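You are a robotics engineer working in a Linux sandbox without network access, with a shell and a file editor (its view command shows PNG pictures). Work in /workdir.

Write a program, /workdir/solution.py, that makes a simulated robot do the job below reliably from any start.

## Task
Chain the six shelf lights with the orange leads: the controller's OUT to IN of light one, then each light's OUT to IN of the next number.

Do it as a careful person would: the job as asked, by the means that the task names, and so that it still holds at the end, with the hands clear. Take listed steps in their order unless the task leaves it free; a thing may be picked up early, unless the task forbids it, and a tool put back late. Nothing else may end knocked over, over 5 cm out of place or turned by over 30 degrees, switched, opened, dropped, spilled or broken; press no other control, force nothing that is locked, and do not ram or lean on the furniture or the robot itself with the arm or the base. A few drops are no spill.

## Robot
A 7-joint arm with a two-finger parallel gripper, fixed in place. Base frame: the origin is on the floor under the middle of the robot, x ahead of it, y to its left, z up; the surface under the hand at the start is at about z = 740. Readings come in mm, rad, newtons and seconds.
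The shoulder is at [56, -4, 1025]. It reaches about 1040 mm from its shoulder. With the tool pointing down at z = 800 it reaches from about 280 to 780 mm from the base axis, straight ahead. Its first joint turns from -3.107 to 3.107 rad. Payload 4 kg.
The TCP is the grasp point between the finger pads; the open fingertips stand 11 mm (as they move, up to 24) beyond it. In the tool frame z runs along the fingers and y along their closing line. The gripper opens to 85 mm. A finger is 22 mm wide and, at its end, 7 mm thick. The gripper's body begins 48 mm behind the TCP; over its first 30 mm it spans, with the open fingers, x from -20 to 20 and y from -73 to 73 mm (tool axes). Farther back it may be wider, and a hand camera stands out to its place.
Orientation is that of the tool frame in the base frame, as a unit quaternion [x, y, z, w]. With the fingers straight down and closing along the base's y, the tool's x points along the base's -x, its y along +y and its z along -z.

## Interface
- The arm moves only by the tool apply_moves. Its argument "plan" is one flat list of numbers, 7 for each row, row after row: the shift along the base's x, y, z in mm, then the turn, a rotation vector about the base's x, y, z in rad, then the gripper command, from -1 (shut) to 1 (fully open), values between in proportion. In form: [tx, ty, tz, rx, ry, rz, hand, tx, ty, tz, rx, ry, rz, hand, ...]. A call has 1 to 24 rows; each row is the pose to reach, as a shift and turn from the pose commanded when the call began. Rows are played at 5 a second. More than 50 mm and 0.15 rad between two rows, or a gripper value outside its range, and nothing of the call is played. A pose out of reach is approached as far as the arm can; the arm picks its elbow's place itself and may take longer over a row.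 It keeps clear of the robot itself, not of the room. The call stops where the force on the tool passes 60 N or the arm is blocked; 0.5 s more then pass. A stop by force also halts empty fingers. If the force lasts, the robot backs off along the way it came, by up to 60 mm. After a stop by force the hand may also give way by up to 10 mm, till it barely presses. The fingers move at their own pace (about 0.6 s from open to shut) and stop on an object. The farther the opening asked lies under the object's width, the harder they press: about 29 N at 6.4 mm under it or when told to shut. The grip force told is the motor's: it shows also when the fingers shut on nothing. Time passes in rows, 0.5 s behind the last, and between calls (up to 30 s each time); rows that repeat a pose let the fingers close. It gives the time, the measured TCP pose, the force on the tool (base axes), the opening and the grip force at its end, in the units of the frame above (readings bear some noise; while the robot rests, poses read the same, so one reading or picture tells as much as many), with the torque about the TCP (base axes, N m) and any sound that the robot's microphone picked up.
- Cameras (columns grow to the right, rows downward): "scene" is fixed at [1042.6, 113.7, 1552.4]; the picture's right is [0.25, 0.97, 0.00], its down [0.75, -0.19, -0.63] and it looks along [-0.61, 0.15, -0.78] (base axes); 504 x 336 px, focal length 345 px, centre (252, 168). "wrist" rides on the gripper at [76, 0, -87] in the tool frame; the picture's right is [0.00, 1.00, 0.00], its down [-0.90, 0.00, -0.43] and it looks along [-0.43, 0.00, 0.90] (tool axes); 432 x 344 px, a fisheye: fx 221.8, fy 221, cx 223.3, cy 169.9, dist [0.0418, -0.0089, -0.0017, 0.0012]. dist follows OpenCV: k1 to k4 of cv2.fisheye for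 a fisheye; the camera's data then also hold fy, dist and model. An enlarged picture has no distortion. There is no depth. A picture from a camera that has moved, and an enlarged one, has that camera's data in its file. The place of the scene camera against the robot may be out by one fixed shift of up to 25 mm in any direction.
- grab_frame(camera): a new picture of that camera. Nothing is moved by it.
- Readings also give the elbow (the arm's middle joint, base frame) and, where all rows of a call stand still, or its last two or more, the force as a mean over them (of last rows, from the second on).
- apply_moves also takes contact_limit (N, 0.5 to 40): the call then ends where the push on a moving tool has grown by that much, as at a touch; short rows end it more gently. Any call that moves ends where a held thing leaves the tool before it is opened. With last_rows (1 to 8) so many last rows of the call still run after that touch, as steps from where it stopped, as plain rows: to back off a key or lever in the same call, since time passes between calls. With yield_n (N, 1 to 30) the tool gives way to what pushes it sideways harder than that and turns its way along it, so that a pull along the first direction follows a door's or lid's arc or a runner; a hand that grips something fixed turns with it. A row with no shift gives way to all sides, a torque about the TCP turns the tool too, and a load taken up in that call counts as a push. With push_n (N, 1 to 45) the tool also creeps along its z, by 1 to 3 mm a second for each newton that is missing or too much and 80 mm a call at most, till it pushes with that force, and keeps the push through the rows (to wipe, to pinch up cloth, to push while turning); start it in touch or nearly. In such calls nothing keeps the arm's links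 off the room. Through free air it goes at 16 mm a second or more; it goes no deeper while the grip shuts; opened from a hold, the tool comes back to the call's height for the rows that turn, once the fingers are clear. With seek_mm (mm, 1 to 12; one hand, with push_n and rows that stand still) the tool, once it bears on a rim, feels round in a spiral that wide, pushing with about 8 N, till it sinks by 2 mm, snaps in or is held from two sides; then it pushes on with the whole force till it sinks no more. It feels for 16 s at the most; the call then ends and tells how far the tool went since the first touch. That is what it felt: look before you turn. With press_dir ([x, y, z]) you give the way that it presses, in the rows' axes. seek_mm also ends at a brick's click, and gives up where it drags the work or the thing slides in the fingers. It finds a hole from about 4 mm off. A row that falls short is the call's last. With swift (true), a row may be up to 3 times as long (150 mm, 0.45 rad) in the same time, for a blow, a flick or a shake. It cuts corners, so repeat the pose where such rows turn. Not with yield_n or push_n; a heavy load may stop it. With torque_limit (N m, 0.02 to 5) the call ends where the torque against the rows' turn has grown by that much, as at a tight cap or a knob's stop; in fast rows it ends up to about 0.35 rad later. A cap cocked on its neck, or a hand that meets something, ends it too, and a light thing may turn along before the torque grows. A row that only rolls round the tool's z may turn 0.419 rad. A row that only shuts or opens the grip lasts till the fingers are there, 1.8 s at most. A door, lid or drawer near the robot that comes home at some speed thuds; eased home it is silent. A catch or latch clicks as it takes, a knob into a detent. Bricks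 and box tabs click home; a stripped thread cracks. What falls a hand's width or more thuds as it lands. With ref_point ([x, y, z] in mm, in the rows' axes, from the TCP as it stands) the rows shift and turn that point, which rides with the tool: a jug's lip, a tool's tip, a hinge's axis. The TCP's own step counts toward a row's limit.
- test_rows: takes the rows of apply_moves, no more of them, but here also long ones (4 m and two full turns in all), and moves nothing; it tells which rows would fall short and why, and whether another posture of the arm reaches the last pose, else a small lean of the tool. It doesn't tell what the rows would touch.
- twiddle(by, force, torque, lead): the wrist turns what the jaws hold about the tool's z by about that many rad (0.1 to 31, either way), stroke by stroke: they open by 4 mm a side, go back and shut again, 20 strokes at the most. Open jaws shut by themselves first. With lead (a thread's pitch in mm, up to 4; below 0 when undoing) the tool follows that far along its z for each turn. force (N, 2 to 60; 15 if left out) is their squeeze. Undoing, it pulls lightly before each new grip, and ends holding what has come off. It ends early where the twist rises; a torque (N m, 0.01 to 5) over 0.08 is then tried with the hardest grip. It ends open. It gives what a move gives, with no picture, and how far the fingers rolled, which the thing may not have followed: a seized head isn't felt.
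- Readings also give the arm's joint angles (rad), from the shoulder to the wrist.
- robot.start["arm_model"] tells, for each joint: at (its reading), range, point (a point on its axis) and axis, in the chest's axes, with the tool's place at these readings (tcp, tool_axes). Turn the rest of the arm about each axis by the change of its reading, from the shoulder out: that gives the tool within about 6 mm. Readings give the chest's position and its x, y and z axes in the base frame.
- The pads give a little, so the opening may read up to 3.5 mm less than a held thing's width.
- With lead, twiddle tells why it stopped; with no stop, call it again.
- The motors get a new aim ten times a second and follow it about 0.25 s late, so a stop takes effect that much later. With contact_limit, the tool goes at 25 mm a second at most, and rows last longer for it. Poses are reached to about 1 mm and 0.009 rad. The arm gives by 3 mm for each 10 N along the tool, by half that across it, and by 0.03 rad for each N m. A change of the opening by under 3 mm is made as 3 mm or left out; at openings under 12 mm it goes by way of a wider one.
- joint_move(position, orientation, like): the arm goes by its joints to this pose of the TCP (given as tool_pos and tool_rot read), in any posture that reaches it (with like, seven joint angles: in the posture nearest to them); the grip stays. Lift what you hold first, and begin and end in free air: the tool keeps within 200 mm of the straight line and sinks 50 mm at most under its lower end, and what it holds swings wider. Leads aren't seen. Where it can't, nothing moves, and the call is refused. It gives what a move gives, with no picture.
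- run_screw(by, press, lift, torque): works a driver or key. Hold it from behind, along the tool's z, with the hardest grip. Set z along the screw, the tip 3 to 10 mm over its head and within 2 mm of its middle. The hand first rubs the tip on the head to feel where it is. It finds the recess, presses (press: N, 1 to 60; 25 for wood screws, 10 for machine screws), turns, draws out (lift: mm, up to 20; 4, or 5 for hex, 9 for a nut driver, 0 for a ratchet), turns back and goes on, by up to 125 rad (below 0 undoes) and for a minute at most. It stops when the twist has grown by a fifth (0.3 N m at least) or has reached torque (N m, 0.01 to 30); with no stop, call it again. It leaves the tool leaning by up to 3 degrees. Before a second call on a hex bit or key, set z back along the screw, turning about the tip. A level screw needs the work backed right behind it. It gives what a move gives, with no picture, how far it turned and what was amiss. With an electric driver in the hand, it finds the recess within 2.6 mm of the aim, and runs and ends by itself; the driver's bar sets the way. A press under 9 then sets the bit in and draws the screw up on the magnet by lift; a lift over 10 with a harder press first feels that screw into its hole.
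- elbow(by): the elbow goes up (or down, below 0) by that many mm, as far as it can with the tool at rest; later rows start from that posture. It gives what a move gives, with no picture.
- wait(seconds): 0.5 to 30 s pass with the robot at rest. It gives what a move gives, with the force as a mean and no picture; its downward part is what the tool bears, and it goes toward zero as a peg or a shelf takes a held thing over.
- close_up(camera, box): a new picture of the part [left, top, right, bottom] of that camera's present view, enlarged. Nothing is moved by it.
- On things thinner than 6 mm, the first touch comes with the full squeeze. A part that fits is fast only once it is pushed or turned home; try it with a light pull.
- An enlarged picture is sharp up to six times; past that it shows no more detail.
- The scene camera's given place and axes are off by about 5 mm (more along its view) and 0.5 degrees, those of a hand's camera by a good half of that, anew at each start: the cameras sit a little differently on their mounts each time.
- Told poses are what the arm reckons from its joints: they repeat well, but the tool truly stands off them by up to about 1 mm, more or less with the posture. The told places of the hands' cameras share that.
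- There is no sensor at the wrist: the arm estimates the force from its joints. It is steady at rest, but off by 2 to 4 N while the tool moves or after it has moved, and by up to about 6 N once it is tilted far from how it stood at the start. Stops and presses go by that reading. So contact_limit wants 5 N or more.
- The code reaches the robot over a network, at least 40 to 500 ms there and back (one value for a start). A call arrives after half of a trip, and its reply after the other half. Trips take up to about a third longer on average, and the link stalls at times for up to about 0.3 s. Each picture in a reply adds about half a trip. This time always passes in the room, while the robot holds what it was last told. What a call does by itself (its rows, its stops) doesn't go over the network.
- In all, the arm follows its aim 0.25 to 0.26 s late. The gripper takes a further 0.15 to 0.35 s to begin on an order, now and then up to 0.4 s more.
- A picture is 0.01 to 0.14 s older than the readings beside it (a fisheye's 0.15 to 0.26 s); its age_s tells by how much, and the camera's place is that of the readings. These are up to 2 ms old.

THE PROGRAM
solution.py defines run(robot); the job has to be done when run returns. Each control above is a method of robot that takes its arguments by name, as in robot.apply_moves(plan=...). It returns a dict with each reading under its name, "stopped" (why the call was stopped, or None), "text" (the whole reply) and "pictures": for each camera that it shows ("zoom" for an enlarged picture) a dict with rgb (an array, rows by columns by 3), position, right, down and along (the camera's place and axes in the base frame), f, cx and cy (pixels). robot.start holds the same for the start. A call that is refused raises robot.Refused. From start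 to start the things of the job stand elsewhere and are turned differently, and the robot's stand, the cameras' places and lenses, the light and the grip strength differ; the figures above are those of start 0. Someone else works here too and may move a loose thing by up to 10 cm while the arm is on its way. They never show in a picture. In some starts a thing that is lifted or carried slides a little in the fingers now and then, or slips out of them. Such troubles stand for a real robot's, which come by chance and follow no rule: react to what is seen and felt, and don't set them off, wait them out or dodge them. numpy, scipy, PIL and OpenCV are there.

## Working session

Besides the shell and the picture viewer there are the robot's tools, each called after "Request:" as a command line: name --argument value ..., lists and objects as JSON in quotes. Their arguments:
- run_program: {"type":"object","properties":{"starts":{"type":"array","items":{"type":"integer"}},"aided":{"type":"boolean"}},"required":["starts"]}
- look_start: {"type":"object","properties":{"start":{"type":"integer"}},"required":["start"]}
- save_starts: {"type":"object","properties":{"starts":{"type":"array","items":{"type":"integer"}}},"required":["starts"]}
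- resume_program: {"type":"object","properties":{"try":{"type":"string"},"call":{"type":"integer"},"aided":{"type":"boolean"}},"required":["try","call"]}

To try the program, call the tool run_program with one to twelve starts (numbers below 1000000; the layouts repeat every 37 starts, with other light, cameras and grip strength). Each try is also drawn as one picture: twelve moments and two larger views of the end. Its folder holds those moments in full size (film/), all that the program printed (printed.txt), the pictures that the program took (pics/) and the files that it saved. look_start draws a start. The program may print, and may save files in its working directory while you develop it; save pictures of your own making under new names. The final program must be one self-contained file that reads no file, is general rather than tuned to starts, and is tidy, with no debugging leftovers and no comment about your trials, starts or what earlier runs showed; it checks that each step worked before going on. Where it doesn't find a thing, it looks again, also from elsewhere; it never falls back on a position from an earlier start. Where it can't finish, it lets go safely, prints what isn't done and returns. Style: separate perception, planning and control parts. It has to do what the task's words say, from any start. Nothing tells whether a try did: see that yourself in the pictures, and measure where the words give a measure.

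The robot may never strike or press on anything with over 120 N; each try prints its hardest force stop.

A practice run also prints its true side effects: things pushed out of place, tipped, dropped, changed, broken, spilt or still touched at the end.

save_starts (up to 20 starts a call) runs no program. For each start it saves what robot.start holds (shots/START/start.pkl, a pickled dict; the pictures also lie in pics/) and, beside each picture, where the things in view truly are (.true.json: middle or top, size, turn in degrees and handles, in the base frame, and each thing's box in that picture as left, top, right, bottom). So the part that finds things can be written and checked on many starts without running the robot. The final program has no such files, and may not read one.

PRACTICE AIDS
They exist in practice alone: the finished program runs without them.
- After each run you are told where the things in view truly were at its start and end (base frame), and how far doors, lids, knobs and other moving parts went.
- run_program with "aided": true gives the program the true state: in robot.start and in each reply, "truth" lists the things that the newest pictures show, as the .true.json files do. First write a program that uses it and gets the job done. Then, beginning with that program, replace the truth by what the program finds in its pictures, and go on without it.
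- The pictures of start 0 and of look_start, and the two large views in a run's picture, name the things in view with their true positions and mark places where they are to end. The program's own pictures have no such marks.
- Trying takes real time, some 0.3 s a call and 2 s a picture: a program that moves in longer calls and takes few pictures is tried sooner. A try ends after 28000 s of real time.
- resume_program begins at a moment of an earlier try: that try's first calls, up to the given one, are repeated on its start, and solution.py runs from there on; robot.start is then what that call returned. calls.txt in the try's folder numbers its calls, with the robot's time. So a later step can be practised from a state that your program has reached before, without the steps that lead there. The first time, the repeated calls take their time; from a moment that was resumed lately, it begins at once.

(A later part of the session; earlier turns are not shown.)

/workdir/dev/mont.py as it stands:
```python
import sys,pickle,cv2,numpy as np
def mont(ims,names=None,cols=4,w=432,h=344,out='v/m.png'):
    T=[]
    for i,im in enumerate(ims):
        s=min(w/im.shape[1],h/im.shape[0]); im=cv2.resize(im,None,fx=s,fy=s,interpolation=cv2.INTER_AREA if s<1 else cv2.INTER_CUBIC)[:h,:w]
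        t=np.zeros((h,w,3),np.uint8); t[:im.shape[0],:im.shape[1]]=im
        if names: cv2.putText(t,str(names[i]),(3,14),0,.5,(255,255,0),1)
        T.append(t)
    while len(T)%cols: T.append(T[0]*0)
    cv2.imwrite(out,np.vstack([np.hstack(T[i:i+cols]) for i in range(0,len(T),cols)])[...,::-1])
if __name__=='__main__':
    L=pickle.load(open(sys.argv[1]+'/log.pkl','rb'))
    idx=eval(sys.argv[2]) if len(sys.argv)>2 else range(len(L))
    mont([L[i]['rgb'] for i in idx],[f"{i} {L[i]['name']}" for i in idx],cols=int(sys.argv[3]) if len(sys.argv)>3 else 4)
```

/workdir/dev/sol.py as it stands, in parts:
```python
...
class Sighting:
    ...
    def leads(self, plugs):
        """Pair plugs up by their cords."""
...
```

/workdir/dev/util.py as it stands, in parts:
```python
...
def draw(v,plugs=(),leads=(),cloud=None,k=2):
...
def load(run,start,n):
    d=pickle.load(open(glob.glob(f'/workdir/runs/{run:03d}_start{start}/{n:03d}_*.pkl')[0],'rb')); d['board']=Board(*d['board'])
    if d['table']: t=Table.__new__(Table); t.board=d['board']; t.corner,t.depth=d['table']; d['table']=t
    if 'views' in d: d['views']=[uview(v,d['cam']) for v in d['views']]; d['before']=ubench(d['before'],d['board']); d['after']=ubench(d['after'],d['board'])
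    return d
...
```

```bash
cd /workdir && cat src/70_job.py && cat dev/hooks.py && cat dev/util.py && cat dev/build.sh && ls runs dev
```

```text
# --------------------------------------------------------------------------
# Control: handling a plug
# --------------------------------------------------------------------------

class Hand:
    """Takes plugs, carries them and pushes them home."""

    FREE_HEIGHT = 235.0

    def __init__(self, arm, camera, scene, board):
        self.arm, self.camera, self.scene, self.board = arm, camera, scene, board

    def above(self, pose):
        return drawn_in(pose.at_height(max(pose.position[2], self.board.table + self.FREE_HEIGHT)))

    @property
    def holds_plug(self):
        return self.arm.opening == 0 and abs(self.arm.gap - GRIP_GAP) < 2.5

    def get_ready(self, plan):
        """Go to above the plug, in a posture from which the whole plan can be followed."""
        arm, hover = self.arm, plan.grip.backed(60)
        course = [hover, plan.grip.pose, *plan.way, plan.way[-1].shifted(-UP * (HOVER + PIN_LENGTH + 8))]
        arm.opening = FULL_GAP / 2
        if arm.travel(self.above(hover)) and arm.can_follow(course):
            return True
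        return arm.reposture(self.above(hover)) and arm.can_follow(course)

    def aimed(self, grip):
        """The grip, corrected by a look at the plug from close by."""
        sighting = Sighting([self.camera.detail(grip.plug.centre, 45)], self.board)
        seen = sighting.refined([grip.plug], hold=(0.1, 0.1, 10, 1000, 1000, 30))[0]
        shift = seen.centre - grip.plug.centre
        if norm(shift) > 7 or seen.misfit > 1.2:
            raise StepFailed("the plug is not where it was seen")
        return Grip(Plug(seen.centre, grip.plug.axes), grip.pose.shifted(shift), grip.gap, grip.slant, grip.cost)

    def take(self, grip):
        """Close the fingers on a plug; give its place in the tool frame."""
        arm = self.arm
        if not arm.follow([grip.backed(60)], settle=3):
            raise StepFailed("the way to the plug is blocked")
        grip = self.aimed(grip)
        arm.set_opening(grip.gap)
        arm.follow([grip.backed(25)], step=15)
        arm.follow([grip.pose], step=5, settle=1, contact_limit=8)
        if norm(arm.pose.position - grip.pose.position) > 5:
            raise StepFailed("the fingers do not get round the plug")
        held = Grip(grip.plug, arm.pose, grip.gap, grip.slant, grip.cost).held
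        arm.set_opening(0)
        if not self.holds_plug:
            raise StepFailed("the fingers did not close on the plug's body")
        return Plug(held.centre * [1, 0, 1], held.axes)

    def carry(self, way):
        if not self.arm.follow(way, step=14, settle=3) or not self.holds_plug:
            raise StepFailed("the plug did not get to the socket")

    def measured(self, held):
        return held

    def push_home(self, held, socket):
        arm = self.arm
        held = self.measured(held)
        start = plugging_pose(held, socket + 2 * UP, arm.pose.azimuth)
        arm.follow([start], step=5, settle=1, contact_limit=8)
        reply = arm.play([arm.pose] * 3, push_n=18, seek_mm=8, press_dir=[0, 0, -1])
        for force in (28, 40):
            if "snap" not in reply["text"] and start.position[2] - arm.pose.position[2] > 4:
                reply = arm.play([arm.pose] * 6, push_n=force, press_dir=[0, 0, -1])
        if "snap" not in reply["text"]:
            raise StepFailed("the plug did not snap in")

    def let_go(self):
        """Open the fingers and draw them out from among the cords."""
        arm = self.arm
        if arm.opening < OPEN_GAPS[1]:
            arm.set_opening(OPEN_GAPS[1])
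        if arm.pose.position[2] < self.board.table + self.FREE_HEIGHT - 10:
            back = drawn_in(arm.pose.shifted(45 * unit(UP - 3 * arm.pose.axes[:, 2])), 0)
            arm.follow([back], step=12)
            arm.follow([self.above(back.shifted(-50 * back.axes[:, 2]))], step=20)


# --------------------------------------------------------------------------
# Control: the job
# --------------------------------------------------------------------------

class Job:
    """Joins the links of the chain one after the other, going by what the cameras show."""

    def __init__(self, robot):
        self.arm = Arm(robot)
        self.camera, self.scene = HandCamera(self.arm), SceneCamera(self.arm)
        self.board = self.bench = self.table = self.hand = None
        self.views = []

    def find_board(self, phase):
        middle = rough_board_place(self.scene.overview())
        if middle is None:
            raise StepFailed("the board is not in view")
        middle = np.mean(find_lenses(self.scene.cover(ring(middle, 380)), middle) or [middle], axis=0)
        poses = viewpoints(middle, middle[2] + 315, 6, 24 * DEG, phase, np.array([0, -100, -100, 0, 100, 100]) * DEG)
        pictures = [view.picture for view in self.camera.tour(poses, ring(middle, 215))]
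        self.camera.mount, holes = calibrate(pictures, middle)
        views = [View(picture, self.camera.mount) for picture in pictures]
        self.board = read_board(views, holes)
        self.camera.white = white_of(views, self.board)
        self.bench, self.hand = Bench(self.board), Hand(self.arm, self.camera, self.scene, self.board)

    def step_aside(self):
        """Take the arm out of the scene camera's view of the work."""
        side = outward(self.board.middle) + 35 * DEG * np.sign(wrap(outward(self.board.middle) - outward(self.scene.whole.position)))
        self.arm.travel(Pose(level(SHOULDER) + 340 * heading(side) + UP * (self.board.table + 330), side))

    def look(self, points, count=3, phase=0.0):
        """Look at some points from several sides, and learn what lies there."""
        middle = (points.min(axis=0) + points.max(axis=0)) / 2
        height = np.clip(self.board.table + 2.0 * norm(points - middle).max() + 60, self.board.table + 340, self.board.table + 440)
        around = (points[:, None] + ring(np.zeros(3), 45, 6)).reshape(-1, 3)
        views = self.camera.tour(viewpoints(middle, height, count, 22 * DEG, phase), around)
        if len(views) >= 2:
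            self.bench.update(Sighting(views, self.board))
        return views

    def survey(self):
        """Look closely wherever the scene camera shows orange that is no part of a known lead."""
        board = self.board
        self.step_aside()
        picture = self.scene.cover(board.corners(0) + UP * TOP_HEIGHT).picture
        self.scene.mount = fit_scene_mount(picture, board)
        self.scene.white = white_of([View(picture, self.scene.mount)], board)
        spots = np.concatenate([orange_spots(self.scene.cover(ring(corner, 260)), board) for corner in board.corners(10)])
        views, visits = [], np.zeros(len(spots))
        for _ in range(8):
            known = np.concatenate([np.zeros((0, 3)), *(lead.points for lead in self.bench.leads)])
            open_spots = (nearest_distance(spots, known) > 25) & (visits < 2)
            if len(self.bench.leads) >= len(board.links) or open_spots.sum() < 10:
                break
            patch = biggest_patch(spots[open_spots])
            near = nearest_distance(spots, patch) < 20
            views += self.look(patch, 3 + int(visits[near].min()), visits[near].min())
            visits += near
        return views

    def carry_out(self, plans):
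        plan = next((plan for plan in plans[:6] if self.hand.get_ready(plan)), None)
        if plan is None:
            raise StepFailed("no plug can be reached")
        held = self.hand.take(plan.grip)
        self.hand.carry(plan.way)
        self.hand.push_home(held, plan.socket)
        self.hand.let_go()
        return plan

    def begin_link(self, link):
        bench = self.bench
        choices = []
        for lead in bench.loose:
            others = np.concatenate([np.zeros((0, 3)), *(other.points for other in bench.loose if other is not lead)])
            choices += [(way, bench.obstacles(way.plugs[0]), others) for way in (lead, lead.reversed())]
        fixed = bench.obstacles(leads=[lead for lead in bench.leads if lead not in bench.loose])
        plan = self.carry_out(opening_plans(self.board.links[link], choices, self.board, self.table, fixed))
        self.look(np.array([plan.socket + 80 * UP, plan.socket, plan.trailing]), 4)

    def close_link(self, anchor):
        lead = self.bench.lead_from(anchor)
        if lead is None:
            raise StepFailed("the lead's other plug is not in view")
        self.carry_out(closing_plans(lead, self.board.sockets[anchor ^ 1], self.bench.obstacles(lead.plugs[1])))
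        self.look_at_board()

    def look_at_board(self, phase=0.0):
        self.look(np.vstack([self.board.sockets, self.board.sockets + 120 * UP]), 4, phase)

    def join(self, link):
        for attempt in range(4):
            if self.bench.is_joined(link):
                return
            filled = [i for i in (2 * link, 2 * link + 1) if self.bench.standing[i]]
            if filled:
                self.close_link(filled[0])
            else:
                self.begin_link(link)

    def work(self):
        self.find_board(0.0)
        views = self.survey()
        self.table = Table(views, self.board, np.concatenate([lead.points for lead in self.bench.leads]))
        for link in range(len(self.board.links)):
            self.join(link)


def run(robot):
    Job(robot).work()


# ---------------- dev hooks ----------------
import pickle as _pk, time as _tm, traceback as _tb
np.set_printoptions(precision=1,suppress=True,linewidth=220)
_D={'n':0,'truth':[],'t':0,'log':[],'job':None,'sum':[]}
_STD=('mean force','stops so far','time','tool_pos','tool_rot','ft_force','moment','finger_gap','finger_force','joint angles','elbow','chest position','chest axes',"joints allow a turn about the tool's z of")
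def _log(*a):
    s=' '.join(str(round(float(x),2)) if isinstance(x,(float,np.floating)) else str(x) for x in a); _D['log'].append(f"[{_D['t']:.0f}] {s}")
    open('log.txt','a').write(_D['log'][-1]+'\n')
class _Proxy:
    def __init__(s,r): s._r=r; s.start=r.start; s.Refused=r.Refused
    def __getattr__(s,name):
        f=getattr(s._r,name)
        def g(**k):
            try: r=f(**k)
            except s.Refused as e: _log('  refused',name,str(e)[:150]); raise
            _D['t']=r.get('time',_D['t']) or _D['t']
            for p in r.get('pictures',{}).values(): p['truth']=r.get('truth') or []; _D['truth']=p['truth']
            if name in('apply_moves','joint_move'):
                ex=[l for l in r['text'].split('\n') if l.split(':')[0] not in _STD and l]
                if ex or r['stopped'] or name=='joint_move' or 'push_n' in k: _log('  ',name,{a:b for a,b in k.items() if a in('push_n','seek_mm','contact_limit')},r['tool_pos'],'F',r['ft_force'],'gap',r['finger_gap'],str(ex or r['stopped'])[:230])
            if name=='test_rows' and 'would fall short' in r['text']: _log('   test:',r['text'][:200].replace('\n',' '))
            return r
        return g
def _pv(v): return dict(picture=v.picture,hand=v.hand and (v.hand[0].position,v.hand[0].angles,v.hand[1]))
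def _pp(p): return p and (p.centre,p.axes,p.misfit)
def _bench(b): return dict(standing=[_pp(p) for p in b.standing],leads=[([_pp(p) for p in l.plugs],l.cord,l.doubt) for l in b.leads],strays=[_pp(p) for p in b.strays])
def _save(kind,**k):
    j=_D['job']; b=j.board; _D['n']+=1
    _pk.dump(dict(k,board=(b.lenses,b.axes[:,0],b.inputs,b.outputs),cam=(j.camera.mount,j.camera.white),scn=(j.scene.mount,j.scene.white),table=j.table and (j.table.corner,j.table.depth.astype(np.float32))),open(f"{_D['n']:03d}_{kind}.pkl",'wb')); return _D['n']
def _uv(p): b=_D['job'].board; return np.rint((p-b.inputs[2])@b.axes+[0,0,TOP_HEIGHT]).astype(int)
def _ang(a): return round((a-bearing(_D['job'].board.axes[:,1]))/DEG)
def _tp(p,T):
    T=[t for t in T if t['name']=='orange plug']
    if not T: return None
    t=min(T,key=lambda t:norm(np.array(t['centre'])-p.centre))
    return t if norm(np.array(t['centre'])-p.centre)<20 else None
def _cmp(p,T):
    t=_tp(p,T)
    return f"err {p.centre-t['centre']} tilt {np.arccos(abs(p.direction[2]))/DEG:.0f}/{t.get('tilt')}" if t else '-'
def _wrap(cls,name,before=None,after=None):
    f=getattr(cls,name)
    def g(s,*a,**k):
        c=before(s,*a,**k) if before else None
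        r=f(s,*a,**k)
        if after: after(s,r,c,*a,**k)
        return r
    setattr(cls,name,g)
def _upd(s,r,c,sg):
    n=_save('look',views=[_pv(v) for v in sg.views],before=c,after=_bench(s))
    nm=lambda p: s.socket_of(p) if s.socket_of(p) is not None else tuple(_uv(p.centre).tolist())
    _log('look',n,len(sg.views),''.join('x' if p else '.' for p in s.standing),' '.join(f"{nm(l.plugs[0])}-{nm(l.plugs[1])}:{l.doubt:.0f}" for l in s.leads).replace(', ',','),'strays',[nm(p) for p in s.strays])
_wrap(Bench,'update',lambda s,sg:_bench(s),_upd)
def _rdy(s,plan):
    g=plan.grip; _log('plan cost',plan.cost,'grip',_uv(g.plug.centre),'pitch',round(-np.arcsin(g.plug.direction[2])/DEG),'c',g.cost,'slant',round(g.slant/DEG),'az',_ang(g.pose.azimuth),'roll',round(g.pose.roll/DEG),'held',g.held.centre,'->',_uv(plan.socket)[:2],'az',_ang(plan.way[-1].azimuth),'top',round(max(p.position[2] for p in plan.way)),'spot',None if plan.trailing is None else _uv(plan.trailing)[:2])
_wrap(Hand,'get_ready',_rdy)
_det=HandCamera.detail
def _detail(s,*a): v=_det(s,*a); _D['detail']=v; return v
HandCamera.detail=_detail
_aim=Hand.aimed
def _aimed(s,g):
    try: r=_aim(s,g)
    finally: n=_save('aim',view=_pv(_D['detail']),plug=_pp(g.plug))
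    _log(' aim',n,r.plug.centre-g.plug.centre,_cmp(r.plug,_D['truth'])); return r
Hand.aimed=_aimed
def _meas(s,r,c,held):
    p=held.in_base(s.arm.pose); a=s.camera.detail(p.centre,36); b=s.scene.cover(p.centre+np.vstack([np.eye(3),-np.eye(3)])*55)
    n=_save('held',wrist=_pv(a),scene=_pv(b),held=_pp(held)); t=_tp(p,a.picture['truth']+b.picture['truth'])
    _log(' held',n,held.centre,round(np.arcsin(held.direction[0])/DEG),'est',r.centre,round(np.arcsin(r.direction[0])/DEG),'true',t and (s.arm.pose.to_tool(np.array(t['centre'])),t.get('tilt')),'gap',s.arm.gap)
_wrap(Hand,'measured',None,_meas)
_init=Job.__init__
def _ji(s,r): _D['job']=s; _init(s,r)
Job.__init__=_ji
_sf=StepFailed.__init__
def _sfi(s,*a): _sf(s,*a); _log('FAIL',*a); _D['sum'].append(f"{_D['t']:.0f}:{a[0][:40]}")
StepFailed.__init__=_sfi
_run=run
def run(robot):
    t0=_tm.time()
    try: _run(_Proxy(robot))
    except Exception: open('trace.txt','w').write(_tb.format_exc()); print(_tb.format_exc()[-100:])
    j=_D['job']
    print('real',round(_tm.time()-t0),'sim',_D['t'],j.bench and [int(j.bench.is_joined(k)) for k in range(6)],_D['sum'][:8])
    if j.board: cv2.imwrite('end.png',j.scene.cover(ring(j.board.middle,300)).picture['rgb'][...,::-1])
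import sys,pickle,json,time,glob; sys.path.insert(0,'/workdir/dev')
from sol import *
from mont import mont
np.set_printoptions(precision=1,suppress=True,linewidth=200)
def true_plugs(T): return [t for t in T if t['name']=='orange plug']
def cmp(p,T):
    T=true_plugs(T)
    if not T: return 'no truth'
    t=min(T,key=lambda t:norm(np.array(t['centre'])-p.centre)); e=p.centre-t['centre']
    if norm(e)>15: return 'NONE'
    return f"err {e} along {e@p.direction:.1f} dyaw {(bearing(p.direction)/DEG-t['yaw']+45)%90-45:.0f} tilt {np.arccos(abs(p.direction[2]))/DEG:.0f}/{t.get('tilt')}"
def draw(v,plugs=(),leads=(),cloud=None,k=2):
    im=cv2.resize(np.clip(v.rgb,0,255).astype(np.uint8),None,fx=k,fy=k,interpolation=cv2.INTER_CUBIC)
    P=lambda x:np.round((v.project(np.array(x))[0]+.5)*k-.5).astype(np.int32)
    if cloud is not None:
        for q in P(cloud): cv2.circle(im,tuple(map(int,q)),0,(255,255,255))
    for n,l in enumerate(leads): cv2.polylines(im,[P(l.cord)],False,[(0,255,0),(0,255,255),(255,0,255),(0,0,255),(255,255,255),(255,255,0)][n%6])
    for p in plugs:
        for z in (BODY_FRONT,BODY_REAR): cv2.polylines(im,[P(p.centre+np.array([[6,6,z],[6,-6,z],[-6,-6,z],[-6,6,z]])@p.axes.T)],True,(0,0,255))
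        cv2.polylines(im,[P(p.point(np.array([0,22.])))],False,(0,255,0)); cv2.putText(im,f'{p.misfit:.2f}',tuple(map(int,P(p.centre)+12)),0,.6,(255,255,255),1)
    return im
def uview(d,cam):
    h=d['hand']; return View(d['picture'],*cam,h and (Pose(h[0],*h[1]),h[2]))
def ubench(d,board):
    b=Bench(board); P=lambda p:p and Plug(*p)
    b.standing=[P(p) for p in d['standing']]; b.strays=[P(p) for p in d['strays']]; b.leads=[Lead(tuple(map(P,ps)),c,x) for ps,c,x in d['leads']]; return b
def load(run,start,n):
    d=pickle.load(open(glob.glob(f'/workdir/runs/{run:03d}_start{start}/{n:03d}_*.pkl')[0],'rb')); d['board']=Board(*d['board'])
    if d['table']: t=Table.__new__(Table); t.board=d['board']; t.corner,t.depth=d['table']; d['table']=t
    if 'views' in d: d['views']=[uview(v,d['cam']) for v in d['views']]; d['before']=ubench(d['before'],d['board']); d['after']=ubench(d['after'],d['board'])
    return d
def zooms(run,start):
    G=[]
    for f in sorted(glob.glob(f'/workdir/runs/{run:03d}_start{start}/pics/*zoom.json')):
        p={k:(np.array(v) if isinstance(v,list) else v) for k,v in json.load(open(f)).items()}; p['rgb']=cv2.imread(f[:-4]+'png')[...,::-1]
        if G and norm(G[-1][0]['position']-p['position'])<.5 and p['position'][2]<1300: G[-1].append(p)
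        else: G.append([p])
    return [stitch(g) for g in G]
def calpics(run,start):
    Z=zooms(run,start); n=[i for i,p in enumerate(Z) if p['position'][2]>1300]; return Z[0],Z[1:n[1]]
#!/bin/bash
cd /workdir
if [ "$1" = final ]; then cat src/*.py > solution.py; else cat src/*.py dev/hooks.py $1 > solution.py; fi
cat src/*.py > dev/sol.py
python3 -c "import ast;ast.parse(open('solution.py').read())"
dev:
build.sh
e1.py
e2.py
e3.py
e4.py
e5.py
e6.py
e7.py
hooks.py
lib0.py
mont.py
sol.py
t1.py
t10.py
t11.py
t12.py
t2.py
t3.py
t4.py
t5.py
t6.py
t7.py
t8.py
t9.py
util.py

runs:
002_start0
003_start0
003_start1
003_start10
003_start11
003_start2
003_start3
003_start4
003_start5
003_start6
003_start7
003_start8
003_start9
004_start0
005_start0
006_start0
007_start3
007_start5
007_start8
008_start0
009_start0
010_start0
010_start1
010_start10
010_start11
010_start2
010_start3
010_start7
011_start0
011_start1
011_start3
011_start5
011_start7
011_start8
```

```bash
cd /workdir && for s in 0 1 3 5 7 8; do echo "== $s"; cut -c1-330 runs/011_start$s/log.txt | head -24; done; ls runs/011_start0 runs/011_start0/film; cat dev/mont.py
```

```text
== 0
[11]    apply_moves {} [466.5, 311.0, 1028.5] F [0.3, -0.6, 0.3] gap 85.3 ['mean force: [0.61, -0.06, 0.53]']
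[13]    apply_moves {} [530.5, 376.5, 1019.5] F [0.3, -1.2, -0.7] gap 85.3 ['mean force: [0.79, -1.53, -0.57]']
[18]    apply_moves {} [486.7, 374.9, 1008.0] F [2.2, 0.2, -0.4] gap 85.3 ['mean force: [1.74, -0.58, -0.06]']
[22]    apply_moves {} [491.5, 419.2, 1019.8] F [0.1, 1.4, -1.5] gap 85.3 ['mean force: [0.3, 1.3, -1.42]']
[25]    apply_moves {} [421.1, 364.3, 1027.7] F [-1.1, -2.7, -0.7] gap 85.3 ['mean force: [-0.44, -2.6, -0.66]']
[34]    apply_moves {} [217.8, 297.9, 1067.9] F [0.7, -2.0, -1.8] gap 85.3 ['mean force: [0.84, -1.9, -1.68]']
[37]    apply_moves {} [400.1, 383.7, 1096.7] F [1.5, -0.5, -0.4] gap 85.3 ['mean force: [1.87, -0.51, -0.02]']
[40]    apply_moves {} [184.2, 497.0, 1097.1] F [0.1, -1.2, -0.5] gap 85.3 ['mean force: [-0.41, -1.03, -0.74]']
[40] look 1 3 ............ (-63,-136,6)-(-69,151,6):1 strays [(0, -150, 6), (9, -115, 6), (18, -78, 6)]
[46]    apply_moves {} [246.0, 154.8, 1034.3] F [-2.2, 0.9, -0.9] gap 85.3 ['mean force: [-2.14, 0.16, -1.21]']
[49]    apply_moves {} [428.1, 164.4, 1063.7] F [1.0, -2.3, 0.3] gap 85.3 ['mean force: [1.28, -1.89, 0.64]']
[52]    apply_moves {} [285.5, 332.5, 1064.2] F [0.5, -2.3, -3.0] gap 85.3 ['mean force: [-0.19, -2.27, -2.43]']
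[52] look 2 3 ............ (283,-196,6)-(-1,-150,6):1 (294,-144,6)-(8,-116,6):1 (303,-110,6)-(18,-79,6):1 (-63,-136,6)-(-69,151,6):1 strays []
[58]    apply_moves {} [483.9, 157.2, 1064.9] F [-0.3, 0.0, -1.4] gap 85.3 ['mean force: [-0.46, -0.3, -1.51]']
[62]    apply_moves {} [680.9, 107.0, 1088.7] F [1.9, 1.1, 0.1] gap 85.3 ['mean force: [1.0, 0.26, 0.28]']
[64]    apply_moves {} [598.3, 326.0, 1087.7] F [1.6, -0.8, -1.1] gap 85.3 ['mean force: [1.08, -0.78, -0.96]']
[64] look 3 3 ............ (433,254,6)-(533,-16,6):1 (425,159,6)-(395,-128,6):1 (283,-196,6)-(-1,-150,6):1 (294,-144,6)-(8,-116,6):1 (303,-110,6)-(18,-79,6):1 (-63,-136,6)-(-69,151,6):1 strays []
[64] plan cost 3.72 grip [ 18 -79   6] pitch 0 c 0.48 slant 35 az 84 roll 0 held [-4.8  0.  24.1] -> [  8 170] az -101 top 1015 spot [-124   -4]
[77]    apply_moves {} [329.7, 354.5, 816.3] F [0.0, -1.1, -1.4] gap 42.1 ['mean force: [-0.09, -0.86, -1.71]']
[77]  aim 4 [-0.1  0.6 -0. ] err [ 0.5 -0.5  0.1] tilt 90/90
[79]    apply_moves {} [329.3, 354.4, 816.2] F [-0.5, -1.7, -1.5] gap 28.1 ['mean force: [-0.37, -1.6, -1.41]']
[84]    apply_moves {} [310.3, 375.1, 764.3] F [1.3, -1.5, -0.8] gap 11.9 ['mean force: [1.42, -1.58, -0.77]']
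[102]    apply_moves {} [463.5, 567.7, 827.6] F [1.0, -0.8, 0.3] gap 11.9 ['mean force: [1.03, -0.84, 0.12]']
[102]  held 5 [-5.1 -0.  24.4] 35 est [-5.1 -0.  24.4] 35 true (array([-4.5, -0.6, 24.6]), 1) gap 11.9
== 1
[8]    apply_moves {} [398.7, 266.3, 976.8] F [0.7, 1.0, 0.2] gap 85.1 ['mean force: [0.84, 0.68, -0.17]']
[14]    apply_moves {} [500.4, 301.8, 1028.2] F [-1.6, -0.9, -0.8] gap 85.1 ['mean force: [-1.27, -0.91, -0.51]']
[16]    apply_moves {} [568.1, 363.2, 1019.5] F [0.4, 0.5, 0.2] gap 85.1 ['mean force: [0.34, 0.37, 0.74]']
[21]    apply_moves {} [522.8, 364.7, 1007.6] F [0.9, 0.2, 0.6] gap 85.1 ['mean force: [0.75, 0.11, 0.76]']
[25]    apply_moves {} [532.1, 409.0, 1021.3] F [-0.8, -1.2, 1.0] gap 85.1 ['mean force: [-0.02, -1.16, 0.56]']
[28]    apply_moves {} [457.0, 357.7, 1027.3] F [0.2, 1.2, 2.1] gap 85.1 ['mean force: [0.54, 0.81, 1.11]']
[38]    apply_moves {} [307.3, 171.6, 1031.8] F [1.1, -0.1, 1.3] gap 85.1 ['mean force: [1.42, -0.52, 1.14]']
[41]    apply_moves {} [488.6, 164.4, 1061.6] F [1.1, 0.6, 1.2] gap 85.1 ['mean force: [0.99, 0.25, 1.43]']
[44]    apply_moves {} [363.3, 343.9, 1061.6] F [1.0, -0.3, 1.0] gap 85.1 ['mean force: [0.83, -0.2, 1.1]']
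[44] look 1 3 ............ (19,-74,6)-(306,-73,6):1 (34,-127,6)-(321,-110,6):1 (32,-161,6)-(319,-157,6):2 strays []
[51]    apply_moves {} [505.6, 139.4, 1064.0] F [0.2, -1.1, 0.7] gap 85.1 ['mean force: [0.69, -0.99, 0.62]']
[54]    apply_moves {} [705.8, 81.7, 1084.4] F [0.9, -1.3, 0.1] gap 85.1 ['mean force: [0.61, -0.14, 1.21]']
[56]    apply_moves {} [636.8, 302.3, 1084.6] F [1.3, -0.4, 1.0] gap 85.1 ['mean force: [1.25, -0.21, 1.63]']
[56] look 2 3 ............ (429,178,6)-(426,-110,6):1 (415,253,6)-(403,-34,6):1 (19,-74,6)-(306,-73,6):1 (34,-127,6)-(321,-110,6):1 (32,-161,6)-(319,-157,6):2 strays []
[63]    apply_moves {} [263.2, 391.2, 1000.1] F [1.1, 0.7, 0.7] gap 85.1 ['mean force: [0.73, 0.44, 0.85]']
[65]    apply_moves {} [409.9, 460.7, 1028.6] F [1.5, -0.7, -0.4] gap 85.1 ['mean force: [0.81, -0.17, 0.78]']
[68]    apply_moves {} [235.0, 550.9, 1030.0] F [1.1, 0.4, 0.4] gap 85.1 ['mean force: [0.26, -0.44, 0.65]']
[68] look 3 3 ............ (-85,134,6)-(-101,-153,6):1 (429,178,6)-(426,-110,6):1 (415,253,6)-(403,-34,6):1 (19,-74,6)-(306,-73,6):1 (34,-127,6)-(321,-110,6):1 (32,-161,6)-(319,-157,6):2 strays []
[68] plan cost 3.54 grip [-85 134   6] pitch 0 c 0.48 slant 35 az -2 roll 0 held [-4.8 -0.  24.1] -> [  8 169] az -114 top 1015 spot [-156   26]
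[78]    apply_moves {} [402.1, 588.6, 816.8] F [0.6, -0.5, 2.1] gap 43.2 ['mean force: [0.71, -0.37, 1.77]']
[78]  aim 4 [0.2 0.9 0. ] err [ 0.7 -0.5 -0.2] tilt 90/90
[79]    apply_moves {} [402.1, 588.7, 817.1] F [0.7, -0.7, 2.1] gap 28.0 ['mean force: [0.73, -0.61, 2.17]']
[84]    apply_moves {} [423.1, 607.9, 763.6] F [0.3, 0.8, 2.4] gap 12.0 ['mean force: [0.43, 0.6, 1.95]']
[100]    apply_moves {} [531.4, 561.2, 827.7] F [1.0, -1.2, 0.1] gap 12.0 ['mean force: [1.08, -0.66, 0.09]']
== 3
[8]    apply_moves {} [532.5, 249.4, 1032.4] F [1.7, -1.6, 1.3] gap 85.3 ['mean force: [1.37, -0.55, 0.53]']
[11]    apply_moves {} [609.9, 314.1, 1022.3] F [0.6, -1.0, -1.0] gap 85.3 ['mean force: [1.77, -0.34, 0.07]']
[16]    apply_moves {} [566.5, 320.4, 997.7] F [2.0, -1.8, -0.9] gap 85.3 ['mean force: [2.27, -1.71, 0.3]']
[22]    apply_moves {} [579.1, 364.1, 1022.0] F [0.8, -1.8, -0.2] gap 85.3 ['mean force: [1.31, -1.82, -0.15]']
[25]    apply_moves {} [486.3, 320.4, 1032.4] F [2.6, -0.2, 0.9] gap 85.3 ['mean force: [2.26, -0.26, 0.59]']
[41]    apply_moves {} [332.0, 118.1, 1069.5] F [1.9, -1.9, 0.6] gap 85.3 ['mean force: [1.76, -1.41, 0.56]']
[44]    apply_moves {} [529.4, 71.1, 1098.3] F [1.2, -1.5, 1.9] gap 85.3 ['mean force: [2.33, -0.98, 1.35]']
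[48]    apply_moves {} [431.5, 295.0, 1098.6] F [0.6, -1.8, 1.1] gap 85.3 ['mean force: [0.88, -1.36, 1.16]']
[48] look 1 3 ............ (371,-177,6)-(94,-110,6):1 (53,-86,6)-(341,-89,6):1 (0,-138,6)-(286,-143,6):2 strays []
[55]    apply_moves {} [531.3, 83.4, 1067.0] F [0.9, -0.5, 0.5] gap 85.3 ['mean force: [1.13, -0.45, 1.13]']
[60]    apply_moves {} [747.3, 4.3, 1080.0] F [2.2, -0.6, 2.0] gap 85.3 ['mean force: [2.09, -1.07, 1.74]']
[63]    apply_moves {} [706.6, 232.5, 1080.2] F [1.8, -2.5, 0.8] gap 85.3 ['mean force: [1.72, -1.39, 0.89]']
[63] look 2 3 ............ (412,-13,6)-(492,263,6):1 (515,-158,6)-(446,121,9):1 (371,-177,6)-(94,-110,6):1 (53,-86,6)-(341,-89,6):1 (0,-138,6)-(286,-143,6):2 strays []
[69]    apply_moves {} [273.0, 372.1, 1008.2] F [3.3, -0.2, 0.9] gap 85.3 ['mean force: [2.64, -0.17, 0.71]']
[73]    apply_moves {} [424.6, 437.4, 1036.4] F [0.8, 0.3, 1.3] gap 85.3 ['mean force: [1.46, -0.35, 1.5]']
[76]    apply_moves {} [249.4, 536.6, 1036.9] F [1.5, -0.7, 1.4] gap 85.3 ['mean force: [1.28, -0.58, 1.19]']
[76] look 3 3 ............ (-109,134,6)-(-127,-154,6):1 (412,-13,6)-(492,263,6):1 (515,-158,6)-(446,121,9):1 (371,-177,6)-(94,-110,6):1 (53,-86,6)-(341,-89,6):1 (0,-138,6)-(286,-143,6):2 strays []
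[76] plan cost 3.59 grip [-109  134    6] pitch 0 c 0.48 slant 35 az -4 roll 0 held [-4.8 -0.  24.1] -> [  8 170] az -107 top 1017 spot [-140   10]
[88]    apply_moves {} [415.4, 565.5, 818.4] F [2.1, 0.5, 0.2] gap 42.5 ['mean force: [2.12, 0.29, 0.22]']
[88]  aim 4 [-1.3 -0.9 -0. ] err [-1.9 -0.9  1.6] tilt 90/90
[90]    apply_moves {} [415.4, 565.6, 818.7] F [2.1, 0.4, 0.2] gap 28.6 ['mean force: [2.12, 0.45, 0.18]']
[95]    apply_moves {} [434.7, 583.3, 765.6] F [1.8, -1.7, 1.0] gap 11.9 ['mean force: [1.74, -1.77, 1.0]']
[112]    apply_moves {} [567.1, 526.0, 830.4] F [2.7, -1.1, 3.8] gap 11.9 ['mean force: [2.99, -1.06, 3.23]']
[112]  held 5 [-4.9 -0.  24.1] 35 est [-4.9 -0.  24.1] 35 true (array([-3.8,  0. , 26.5]), 0) gap 11.9
== 5
[9]    apply_moves {} [379.5, 277.2, 976.6] F [-1.0, 1.2, 0.0] gap 85.1 ['mean force: [-0.8, 1.06, -0.1]']
[16]    apply_moves {} [480.1, 318.0, 1027.4] F [1.4, 1.0, 0.1] gap 85.1 ['mean force: [1.21, 1.15, -0.05]']
[19]    apply_moves {} [544.4, 381.4, 1020.0] F [0.0, 0.1, 0.2] gap 85.1 ['mean force: [0.17, 0.21, 0.52]']
[24]    apply_moves {} [499.8, 381.0, 1007.9] F [1.0, 0.5, -0.1] gap 85.1 ['mean force: [0.96, 0.63, -0.34]']
[30]    apply_moves {} [506.8, 426.2, 1019.8] F [1.7, 1.4, 0.0] gap 85.1 ['mean force: [1.51, 1.18, -0.14]']
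[33]    apply_moves {} [433.5, 370.5, 1028.1] F [0.2, -0.6, -0.1] gap 85.1 ['mean force: [-0.39, -0.58, -0.24]']
[44]    apply_moves {} [239.4, 176.3, 1029.6] F [0.5, 1.0, -0.7] gap 85.1 ['mean force: [0.86, 0.48, -0.99]']
[48]    apply_moves {} [418.0, 200.7, 1058.5] F [1.0, -1.1, -0.1] gap 85.1 ['mean force: [1.44, -0.91, 0.54]']
[51]    apply_moves {} [266.3, 354.4, 1059.7] F [-0.5, 0.0, 0.4] gap 85.1 ['mean force: [-0.79, 0.19, 0.73]']
[51] look 1 3 ............ (282,-82,6)-(-7,-86,6):1 (291,-122,6)-(2,-129,6):1 (-2,-162,6)-(287,-158,6):1 strays []
[58]    apply_moves {} [457.0, 129.3, 1066.9] F [-0.5, -0.3, 1.8] gap 85.1 ['mean force: [-0.12, -0.55, 1.38]']
[62]    apply_moves {} [648.3, 67.8, 1092.6] F [1.1, 0.3, -0.7] gap 85.1 ['mean force: [1.22, 0.06, -0.27]']
[65]    apply_moves {} [574.4, 294.6, 1092.9] F [-0.2, -1.2, -0.6] gap 85.1 ['mean force: [-0.13, -0.74, -0.33]']
[65] look 2 3 ............ (411,125,6)-(389,-163,6):1 (404,267,6)-(524,5,6):1 (282,-82,6)-(-7,-86,6):1 (291,-122,6)-(2,-129,6):1 (-2,-162,6)-(287,-158,6):1 strays []
[72]    apply_moves {} [198.3, 405.0, 1008.3] F [1.1, 1.0, 0.2] gap 85.1 ['mean force: [0.83, 1.21, -0.18]']
[75]    apply_moves {} [335.7, 498.6, 1035.9] F [1.8, 0.3, -0.6] gap 85.1 ['mean force: [1.4, 0.41, -0.06]']
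[78]    apply_moves {} [144.4, 563.1, 1036.8] F [0.8, -0.1, 0.4] gap 85.1 ['mean force: [0.44, 0.03, 0.82]']
[78] look 3 3 ............ (-91,123,6)-(-159,-159,6):1 (411,125,6)-(389,-163,6):1 (404,267,6)-(524,5,6):1 (282,-82,6)-(-7,-86,6):1 (291,-122,6)-(2,-129,6):1 (-2,-162,6)-(287,-158,6):1 strays []
[78] plan cost 2.87 grip [-91 123   6] pitch 0 c 0.48 slant 35 az -11 roll 0 held [-4.8 -0.  24.1] -> [  8 171] az -97 top 1016 spot [-132    3]
[92]    apply_moves {} [331.2, 594.3, 817.6] F [-0.7, -0.4, 0.8] gap 42.6 ['mean force: [-0.84, -0.11, 0.52]']
[92]  aim 4 [-1.  -0.3 -0. ] err [-0.5 -0.5  0.7] tilt 90/90
[94]    apply_moves {} [331.3, 594.2, 817.6] F [-0.8, -0.3, 0.7] gap 27.7 ['mean force: [-0.78, -0.39, 0.75]']
[99]    apply_moves {} [353.9, 609.4, 764.8] F [0.1, -0.8, 0.8] gap 12.2 ['mean force: [0.03, -1.03, 0.58]']
[114]    apply_moves {} [482.8, 566.0, 828.6] F [1.9, 0.7, 0.2] gap 12.2 ['mean force: [1.82, 0.9, -0.11]']
== 7
[11]    apply_moves {} [463.0, 361.5, 1033.0] F [0.2, 0.6, 2.8] gap 85.1 ['mean force: [0.21, 0.36, 2.68]']
[13]    apply_moves {} [523.2, 442.3, 1021.6] F [0.9, -0.6, 0.8] gap 85.1 ['mean force: [1.06, 0.04, 1.56]']
[18]    apply_moves {} [479.0, 439.4, 997.5] F [-0.3, -0.4, 2.3] gap 85.1 ['mean force: [-0.55, -0.36, 2.15]']
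[23]    apply_moves {} [480.5, 484.0, 1022.9] F [0.0, -0.4, 0.8] gap 85.1 ['mean force: [0.07, -0.37, 0.8]']
[26]    apply_moves {} [402.1, 419.4, 1032.0] F [-0.4, -0.6, 2.2] gap 85.1 ['mean force: [-0.41, -1.15, 2.09]']
[37]    apply_moves {} [452.9, 239.9, 1065.0] F [-1.7, -0.8, 2.0] gap 85.1 ['mean force: [-1.23, -0.79, 1.82]']
[40]    apply_moves {} [654.9, 227.7, 1087.1] F [-0.4, -0.1, 1.9] gap 85.1 ['mean force: [-0.11, 0.18, 1.87]']
[43]    apply_moves {} [533.0, 426.9, 1087.8] F [0.6, 0.1, 2.6] gap 85.1 ['mean force: [0.04, 0.32, 3.23]']
[43] look 1 3 ............ (412,146,6)-(367,-136,6):2 (350,262,6)-(459,-3,6):2 strays [(301, -91, 6)]
[49]    apply_moves {} [222.4, 362.5, 1067.9] F [0.0, -0.4, 2.7] gap 85.1 ['mean force: [-0.49, -0.59, 2.5]']
[52]    apply_moves {} [399.0, 461.2, 1096.1] F [-0.2, -0.7, 2.2] gap 85.1 ['mean force: [-0.05, -0.63, 2.6]']
[55]    apply_moves {} [176.2, 559.5, 1096.8] F [-0.9, -0.9, 1.2] gap 85.1 ['mean force: [-1.23, -0.63, 1.29]']
[55] look 2 3 ............ (-82,117,6)-(-48,-167,6):1 (412,146,6)-(367,-136,6):2 (350,262,6)-(459,-3,6):2 strays [(39, -167, 9), (14, -137, 6), (13, -103, 9)]
[62]    apply_moves {} [260.7, 206.6, 1061.2] F [-0.2, 0.7, 2.1] gap 85.1 ['mean force: [0.21, -0.03, 1.63]']
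[66]    apply_moves {} [456.9, 237.7, 1091.0] F [0.3, -0.8, 0.7] gap 85.1 ['mean force: [0.97, -1.36, 1.32]']
[66]    test: would fall short: row 1, 2 (row 1: joint 1 at its end (1 is at the shoulder); short by 18.0 mm and 0.052 rad; another posture of the arm reaches the last pose)
[73]    joint_move {} [285.0, 403.6, 1090.7] F [0.9, -0.8, 2.1] gap 85.1 None
[74]    apply_moves {} [285.1, 403.6, 1091.0] F [1.1, -0.3, 1.8] gap 85.1 ['mean force: [0.98, -0.5, 1.89]']
[74] look 3 3 ............ (40,-169,6)-(324,-198,6):1 (14,-104,6)-(299,-92,6):1 (300,-143,6)-(15,-138,6):2 (-82,117,6)-(-48,-167,6):1 (412,146,6)-(367,-136,6):2 (350,262,6)-(459,-3,6):2 strays []
[74] plan cost 3.54 grip [-82 117   6] pitch 0 c 0.61 slant 42 az 6 roll 0 held [-3.5  0.  24.9] -> [  8 169] az -108 top 1014 spot [-88 -26]
[84]    apply_moves {} [344.0, 656.1, 819.7] F [-0.8, 0.9, 3.2] gap 42.9 ['mean force: [-0.5, 1.04, 2.95]']
[84]  aim 4 [1.5 1.5 0. ] err [-0.   1.2 -0.4] tilt 90/90
[86]    apply_moves {} [343.9, 656.2, 820.0] F [-0.8, 1.0, 3.1] gap 27.5 ['mean force: [-0.84, 0.95, 3.16]']
[91]    apply_moves {} [359.6, 676.0, 765.3] F [-1.2, -1.0, 4.5] gap 12.0 ['mean force: [-1.19, -1.0, 4.21]']
== 8
[14]    apply_moves {} [514.7, 279.3, 1033.0] F [0.7, -1.7, -0.5] gap 85.2 ['mean force: [0.31, -1.41, -0.78]']
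[14]    test: would fall short: row 1 (row 1: joint 1 at its end (1 is at the shoulder); short by 28.0 mm and 0.105 rad; another posture of the arm reaches the last pose)
[22]    joint_move {} [588.0, 348.5, 1022.4] F [-1.4, 0.7, 1.0] gap 85.2 None
[23]    apply_moves {} [588.1, 348.3, 1022.1] F [-1.0, 0.7, 0.9] gap 85.2 ['mean force: [-1.05, 0.72, 0.95]']
[30]    apply_moves {} [544.4, 353.2, 997.4] F [-2.0, -1.0, -0.3] gap 85.2 ['mean force: [-1.27, -0.86, -0.06]']
[36]    apply_moves {} [552.6, 395.5, 1022.2] F [-0.5, 0.9, -0.2] gap 85.2 ['mean force: [-0.62, 0.9, 0.05]']
[40]    apply_moves {} [464.2, 348.2, 1032.5] F [-0.7, -0.2, -2.6] gap 85.2 ['mean force: [-0.77, -0.17, -1.98]']
[57]    apply_moves {} [503.9, 128.6, 1064.4] F [-1.2, -3.1, -2.0] gap 85.2 ['mean force: [-0.48, -2.31, -2.38]']
[61]    apply_moves {} [696.4, 62.4, 1086.8] F [-0.5, 2.2, -0.1] gap 85.2 ['mean force: [-0.93, 1.19, 0.04]']
[65]    apply_moves {} [630.4, 288.1, 1087.2] F [0.2, 0.6, -0.5] gap 85.2 ['mean force: [-0.24, 0.24, -0.1]']
[65] look 1 3 ............ (391,-70,6)-(402,212,6):2 strays [(363, -176, 6), (351, -114, 9), (287, -147, 10), (512, -49, 6)]
[73]    apply_moves {} [329.6, 124.5, 1066.8] F [-1.2, -1.8, -0.4] gap 85.2 ['mean force: [-1.27, -1.94, -0.78]']
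[78]    apply_moves {} [526.6, 82.4, 1096.4] F [-1.1, 1.4, 1.8] gap 85.2 ['mean force: [-0.61, 1.4, 1.98]']
[82]    apply_moves {} [423.0, 303.1, 1096.1] F [-0.8, -0.5, -0.3] gap 85.2 ['mean force: [-0.18, 0.16, 0.33]']
[82] look 2 3 ............ (81,-144,10)-(360,-181,6):2 (284,-152,6)-(2,-147,6):2 (348,-119,6)-(67,-103,9):2 (391,-70,6)-(402,212,6):2 strays [(-86, -155, 11)]
[93]    apply_moves {} [591.1, 109.7, 1004.2] F [-2.0, 0.1, -1.3] gap 85.2 ['mean force: [-1.68, -0.29, -1.98]']
[97]    apply_moves {} [768.7, 49.2, 1018.2] F [-1.1, 0.0, -2.0] gap 85.2 ['mean force: [-0.94, -0.38, -1.01]']
[100]    apply_moves {} [730.4, 234.9, 1018.3] F [-0.6, -2.1, -0.4] gap 85.2 ['mean force: [-0.79, -1.03, -0.23]']
[100] look 3 3 ............ (514,-46,6)-(486,234,6):2 (81,-144,10)-(360,-181,6):2 (284,-152,6)-(2,-147,6):2 (348,-119,6)-(67,-103,9):2 (391,-70,6)-(402,212,6):2 strays []
[107]    apply_moves {} [290.9, 361.7, 1004.6] F [0.5, -2.1, -0.6] gap 85.2 ['mean force: [0.08, -1.75, -1.09]']
[110]    apply_moves {} [445.5, 418.4, 1033.9] F [-0.1, -1.1, 0.9] gap 85.2 ['mean force: [0.23, -0.54, 0.67]']
[114]    apply_moves {} [277.6, 526.0, 1035.0] F [-0.7, -0.3, -0.9] gap 85.2 ['mean force: [-0.41, -0.46, -0.37]']
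[114] look 4 3 ............ (-88,126,6)-(-92,-156,6):2 (514,-46,6)-(486,234,6):2 (81,-144,10)-(360,-181,6):2 (284,-152,6)-(2,-147,6):2 (348,-119,6)-(67,-103,9):2 (391,-70,6)-(402,212,6):2 strays []
[114] plan cost 3.83 grip [-88 126   6] pitch 0 c 0.48 slant 35 az 0 roll 0 held [-4.8 -0.  24.1] -> [  8 167] az -119 top 1014 spot [-163   31]
runs/011_start0:
001_look.pkl
002_look.pkl
003_look.pkl
004_aim.pkl
005_held.pkl
006_look.pkl
calls.txt
end.png
film
film.png
log.txt
pics
printed.txt
solution.py

runs/011_start0/film:
00_0s.png
01_0s.png
02_18s.png
03_30s.png
04_43s.png
05_55s.png
06_62s.png
07_75s.png
08_89s.png
09_110s.png
10_126s.png
11_134s.png
import sys,pickle,cv2,numpy as np
def mont(ims,names=None,cols=4,w=432,h=344,out='v/m.png'):
    T=[]
    for i,im in enumerate(ims):
        s=min(w/im.shape[1],h/im.shape[0]); im=cv2.resize(im,None,fx=s,fy=s,interpolation=cv2.INTER_AREA if s<1 else cv2.INTER_CUBIC)[:h,:w]
        t=np.zeros((h,w,3),np.uint8); t[:im.shape[0],:im.shape[1]]=im
        if names: cv2.putText(t,str(names[i]),(3,14),0,.5,(255,255,0),1)
        T.append(t)
    while len(T)%cols: T.append(T[0]*0)
    cv2.imwrite(out,np.vstack([np.hstack(T[i:i+cols]) for i in range(0,len(T),cols)])[...,::-1])
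if __name__=='__main__':
    L=pickle.load(open(sys.argv[1]+'/log.pkl','rb'))
    idx=eval(sys.argv[2]) if len(sys.argv)>2 else range(len(L))
    mont([L[i]['rgb'] for i in idx],[f"{i} {L[i]['name']}" for i in idx],cols=int(sys.argv[3]) if len(sys.argv)>3 else 4)
```

View /workdir/start0/pics/000_scene.png

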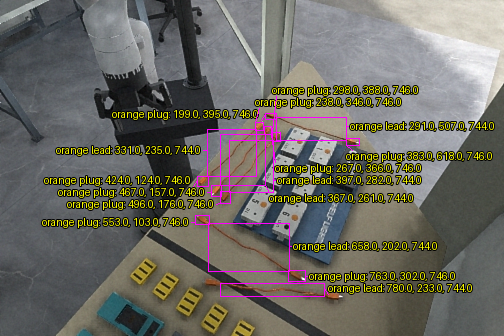

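```bash
cd /workdir && for s in 0 1 3 5 7 8; do echo "== $s"; grep -v "mean force: \[[^]]*\]'\]" runs/011_start$s/log.txt | tail -7 | cut -c1-380; done; cat > dev/t13.py <<'E'
from util import *
ims=[];names=[]
for s in (0,1,3,5,7,8):
    f=sorted(glob.glob(f'/workdir/runs/011_start{s}/*_look.pkl'))[-1]; n=int(f.split('/')[-1][:3])
    d=load(11,s,n)
    for v in d['views'][:2]: ims.append(draw(v,[p for l in d['after'].leads[:1] for p in l.plugs],d['after'].leads[:1],k=1)); names.append(s)
mont(ims,names,cols=4,w=400,h=330)
E
python3 dev/t13.py
```

```text
== 0
  File "solution.py", line 1618, in close_link
    self.carry_out(closing_plans(lead, self.board.sockets[anchor ^ 1], self.bench.obstacles(lead.plugs[1])))
    ~~~~~~~~~~~~~~^^^^^^^^^^^^^^^^^^^^^^^^^^^^^^^^^^^^^^^^^^^^^^^^^^^^^^^^^^^^^^^^^^^^^^^^^^^^^^^^^^^^^^^^^^
  File "solution.py", line 1597, in carry_out
    raise StepFailed("no plug can be reached")
<run_path>.StepFailed: no plug can be reached

== 1
  File "solution.py", line 1618, in close_link
    self.carry_out(closing_plans(lead, self.board.sockets[anchor ^ 1], self.bench.obstacles(lead.plugs[1])))
    ~~~~~~~~~~~~~~^^^^^^^^^^^^^^^^^^^^^^^^^^^^^^^^^^^^^^^^^^^^^^^^^^^^^^^^^^^^^^^^^^^^^^^^^^^^^^^^^^^^^^^^^^
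  File "solution.py", line 1597, in carry_out
    raise StepFailed("no plug can be reached")
<run_path>.StepFailed: no plug can be reached

== 3
  File "solution.py", line 1618, in close_link
    self.carry_out(closing_plans(lead, self.board.sockets[anchor ^ 1], self.bench.obstacles(lead.plugs[1])))
    ~~~~~~~~~~~~~~^^^^^^^^^^^^^^^^^^^^^^^^^^^^^^^^^^^^^^^^^^^^^^^^^^^^^^^^^^^^^^^^^^^^^^^^^^^^^^^^^^^^^^^^^^
  File "solution.py", line 1597, in carry_out
    raise StepFailed("no plug can be reached")
<run_path>.StepFailed: no plug can be reached

== 5
  File "solution.py", line 1618, in close_link
    self.carry_out(closing_plans(lead, self.board.sockets[anchor ^ 1], self.bench.obstacles(lead.plugs[1])))
    ~~~~~~~~~~~~~~^^^^^^^^^^^^^^^^^^^^^^^^^^^^^^^^^^^^^^^^^^^^^^^^^^^^^^^^^^^^^^^^^^^^^^^^^^^^^^^^^^^^^^^^^^
  File "solution.py", line 1597, in carry_out
    raise StepFailed("no plug can be reached")
<run_path>.StepFailed: no plug can be reached

== 7
  File "solution.py", line 1618, in close_link
    self.carry_out(closing_plans(lead, self.board.sockets[anchor ^ 1], self.bench.obstacles(lead.plugs[1])))
    ~~~~~~~~~~~~~~^^^^^^^^^^^^^^^^^^^^^^^^^^^^^^^^^^^^^^^^^^^^^^^^^^^^^^^^^^^^^^^^^^^^^^^^^^^^^^^^^^^^^^^^^^
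  File "solution.py", line 1597, in carry_out
    raise StepFailed("no plug can be reached")
<run_path>.StepFailed: no plug can be reached

== 8
  File "solution.py", line 1600, in carry_out
    self.hand.push_home(held, plan.socket)
    ~~~~~~~~~~~~~~~~~~~^^^^^^^^^^^^^^^^^^^
  File "solution.py", line 1520, in push_home
    raise StepFailed("the plug did not snap in")
<run_path>.StepFailed: the plug did not snap in
```

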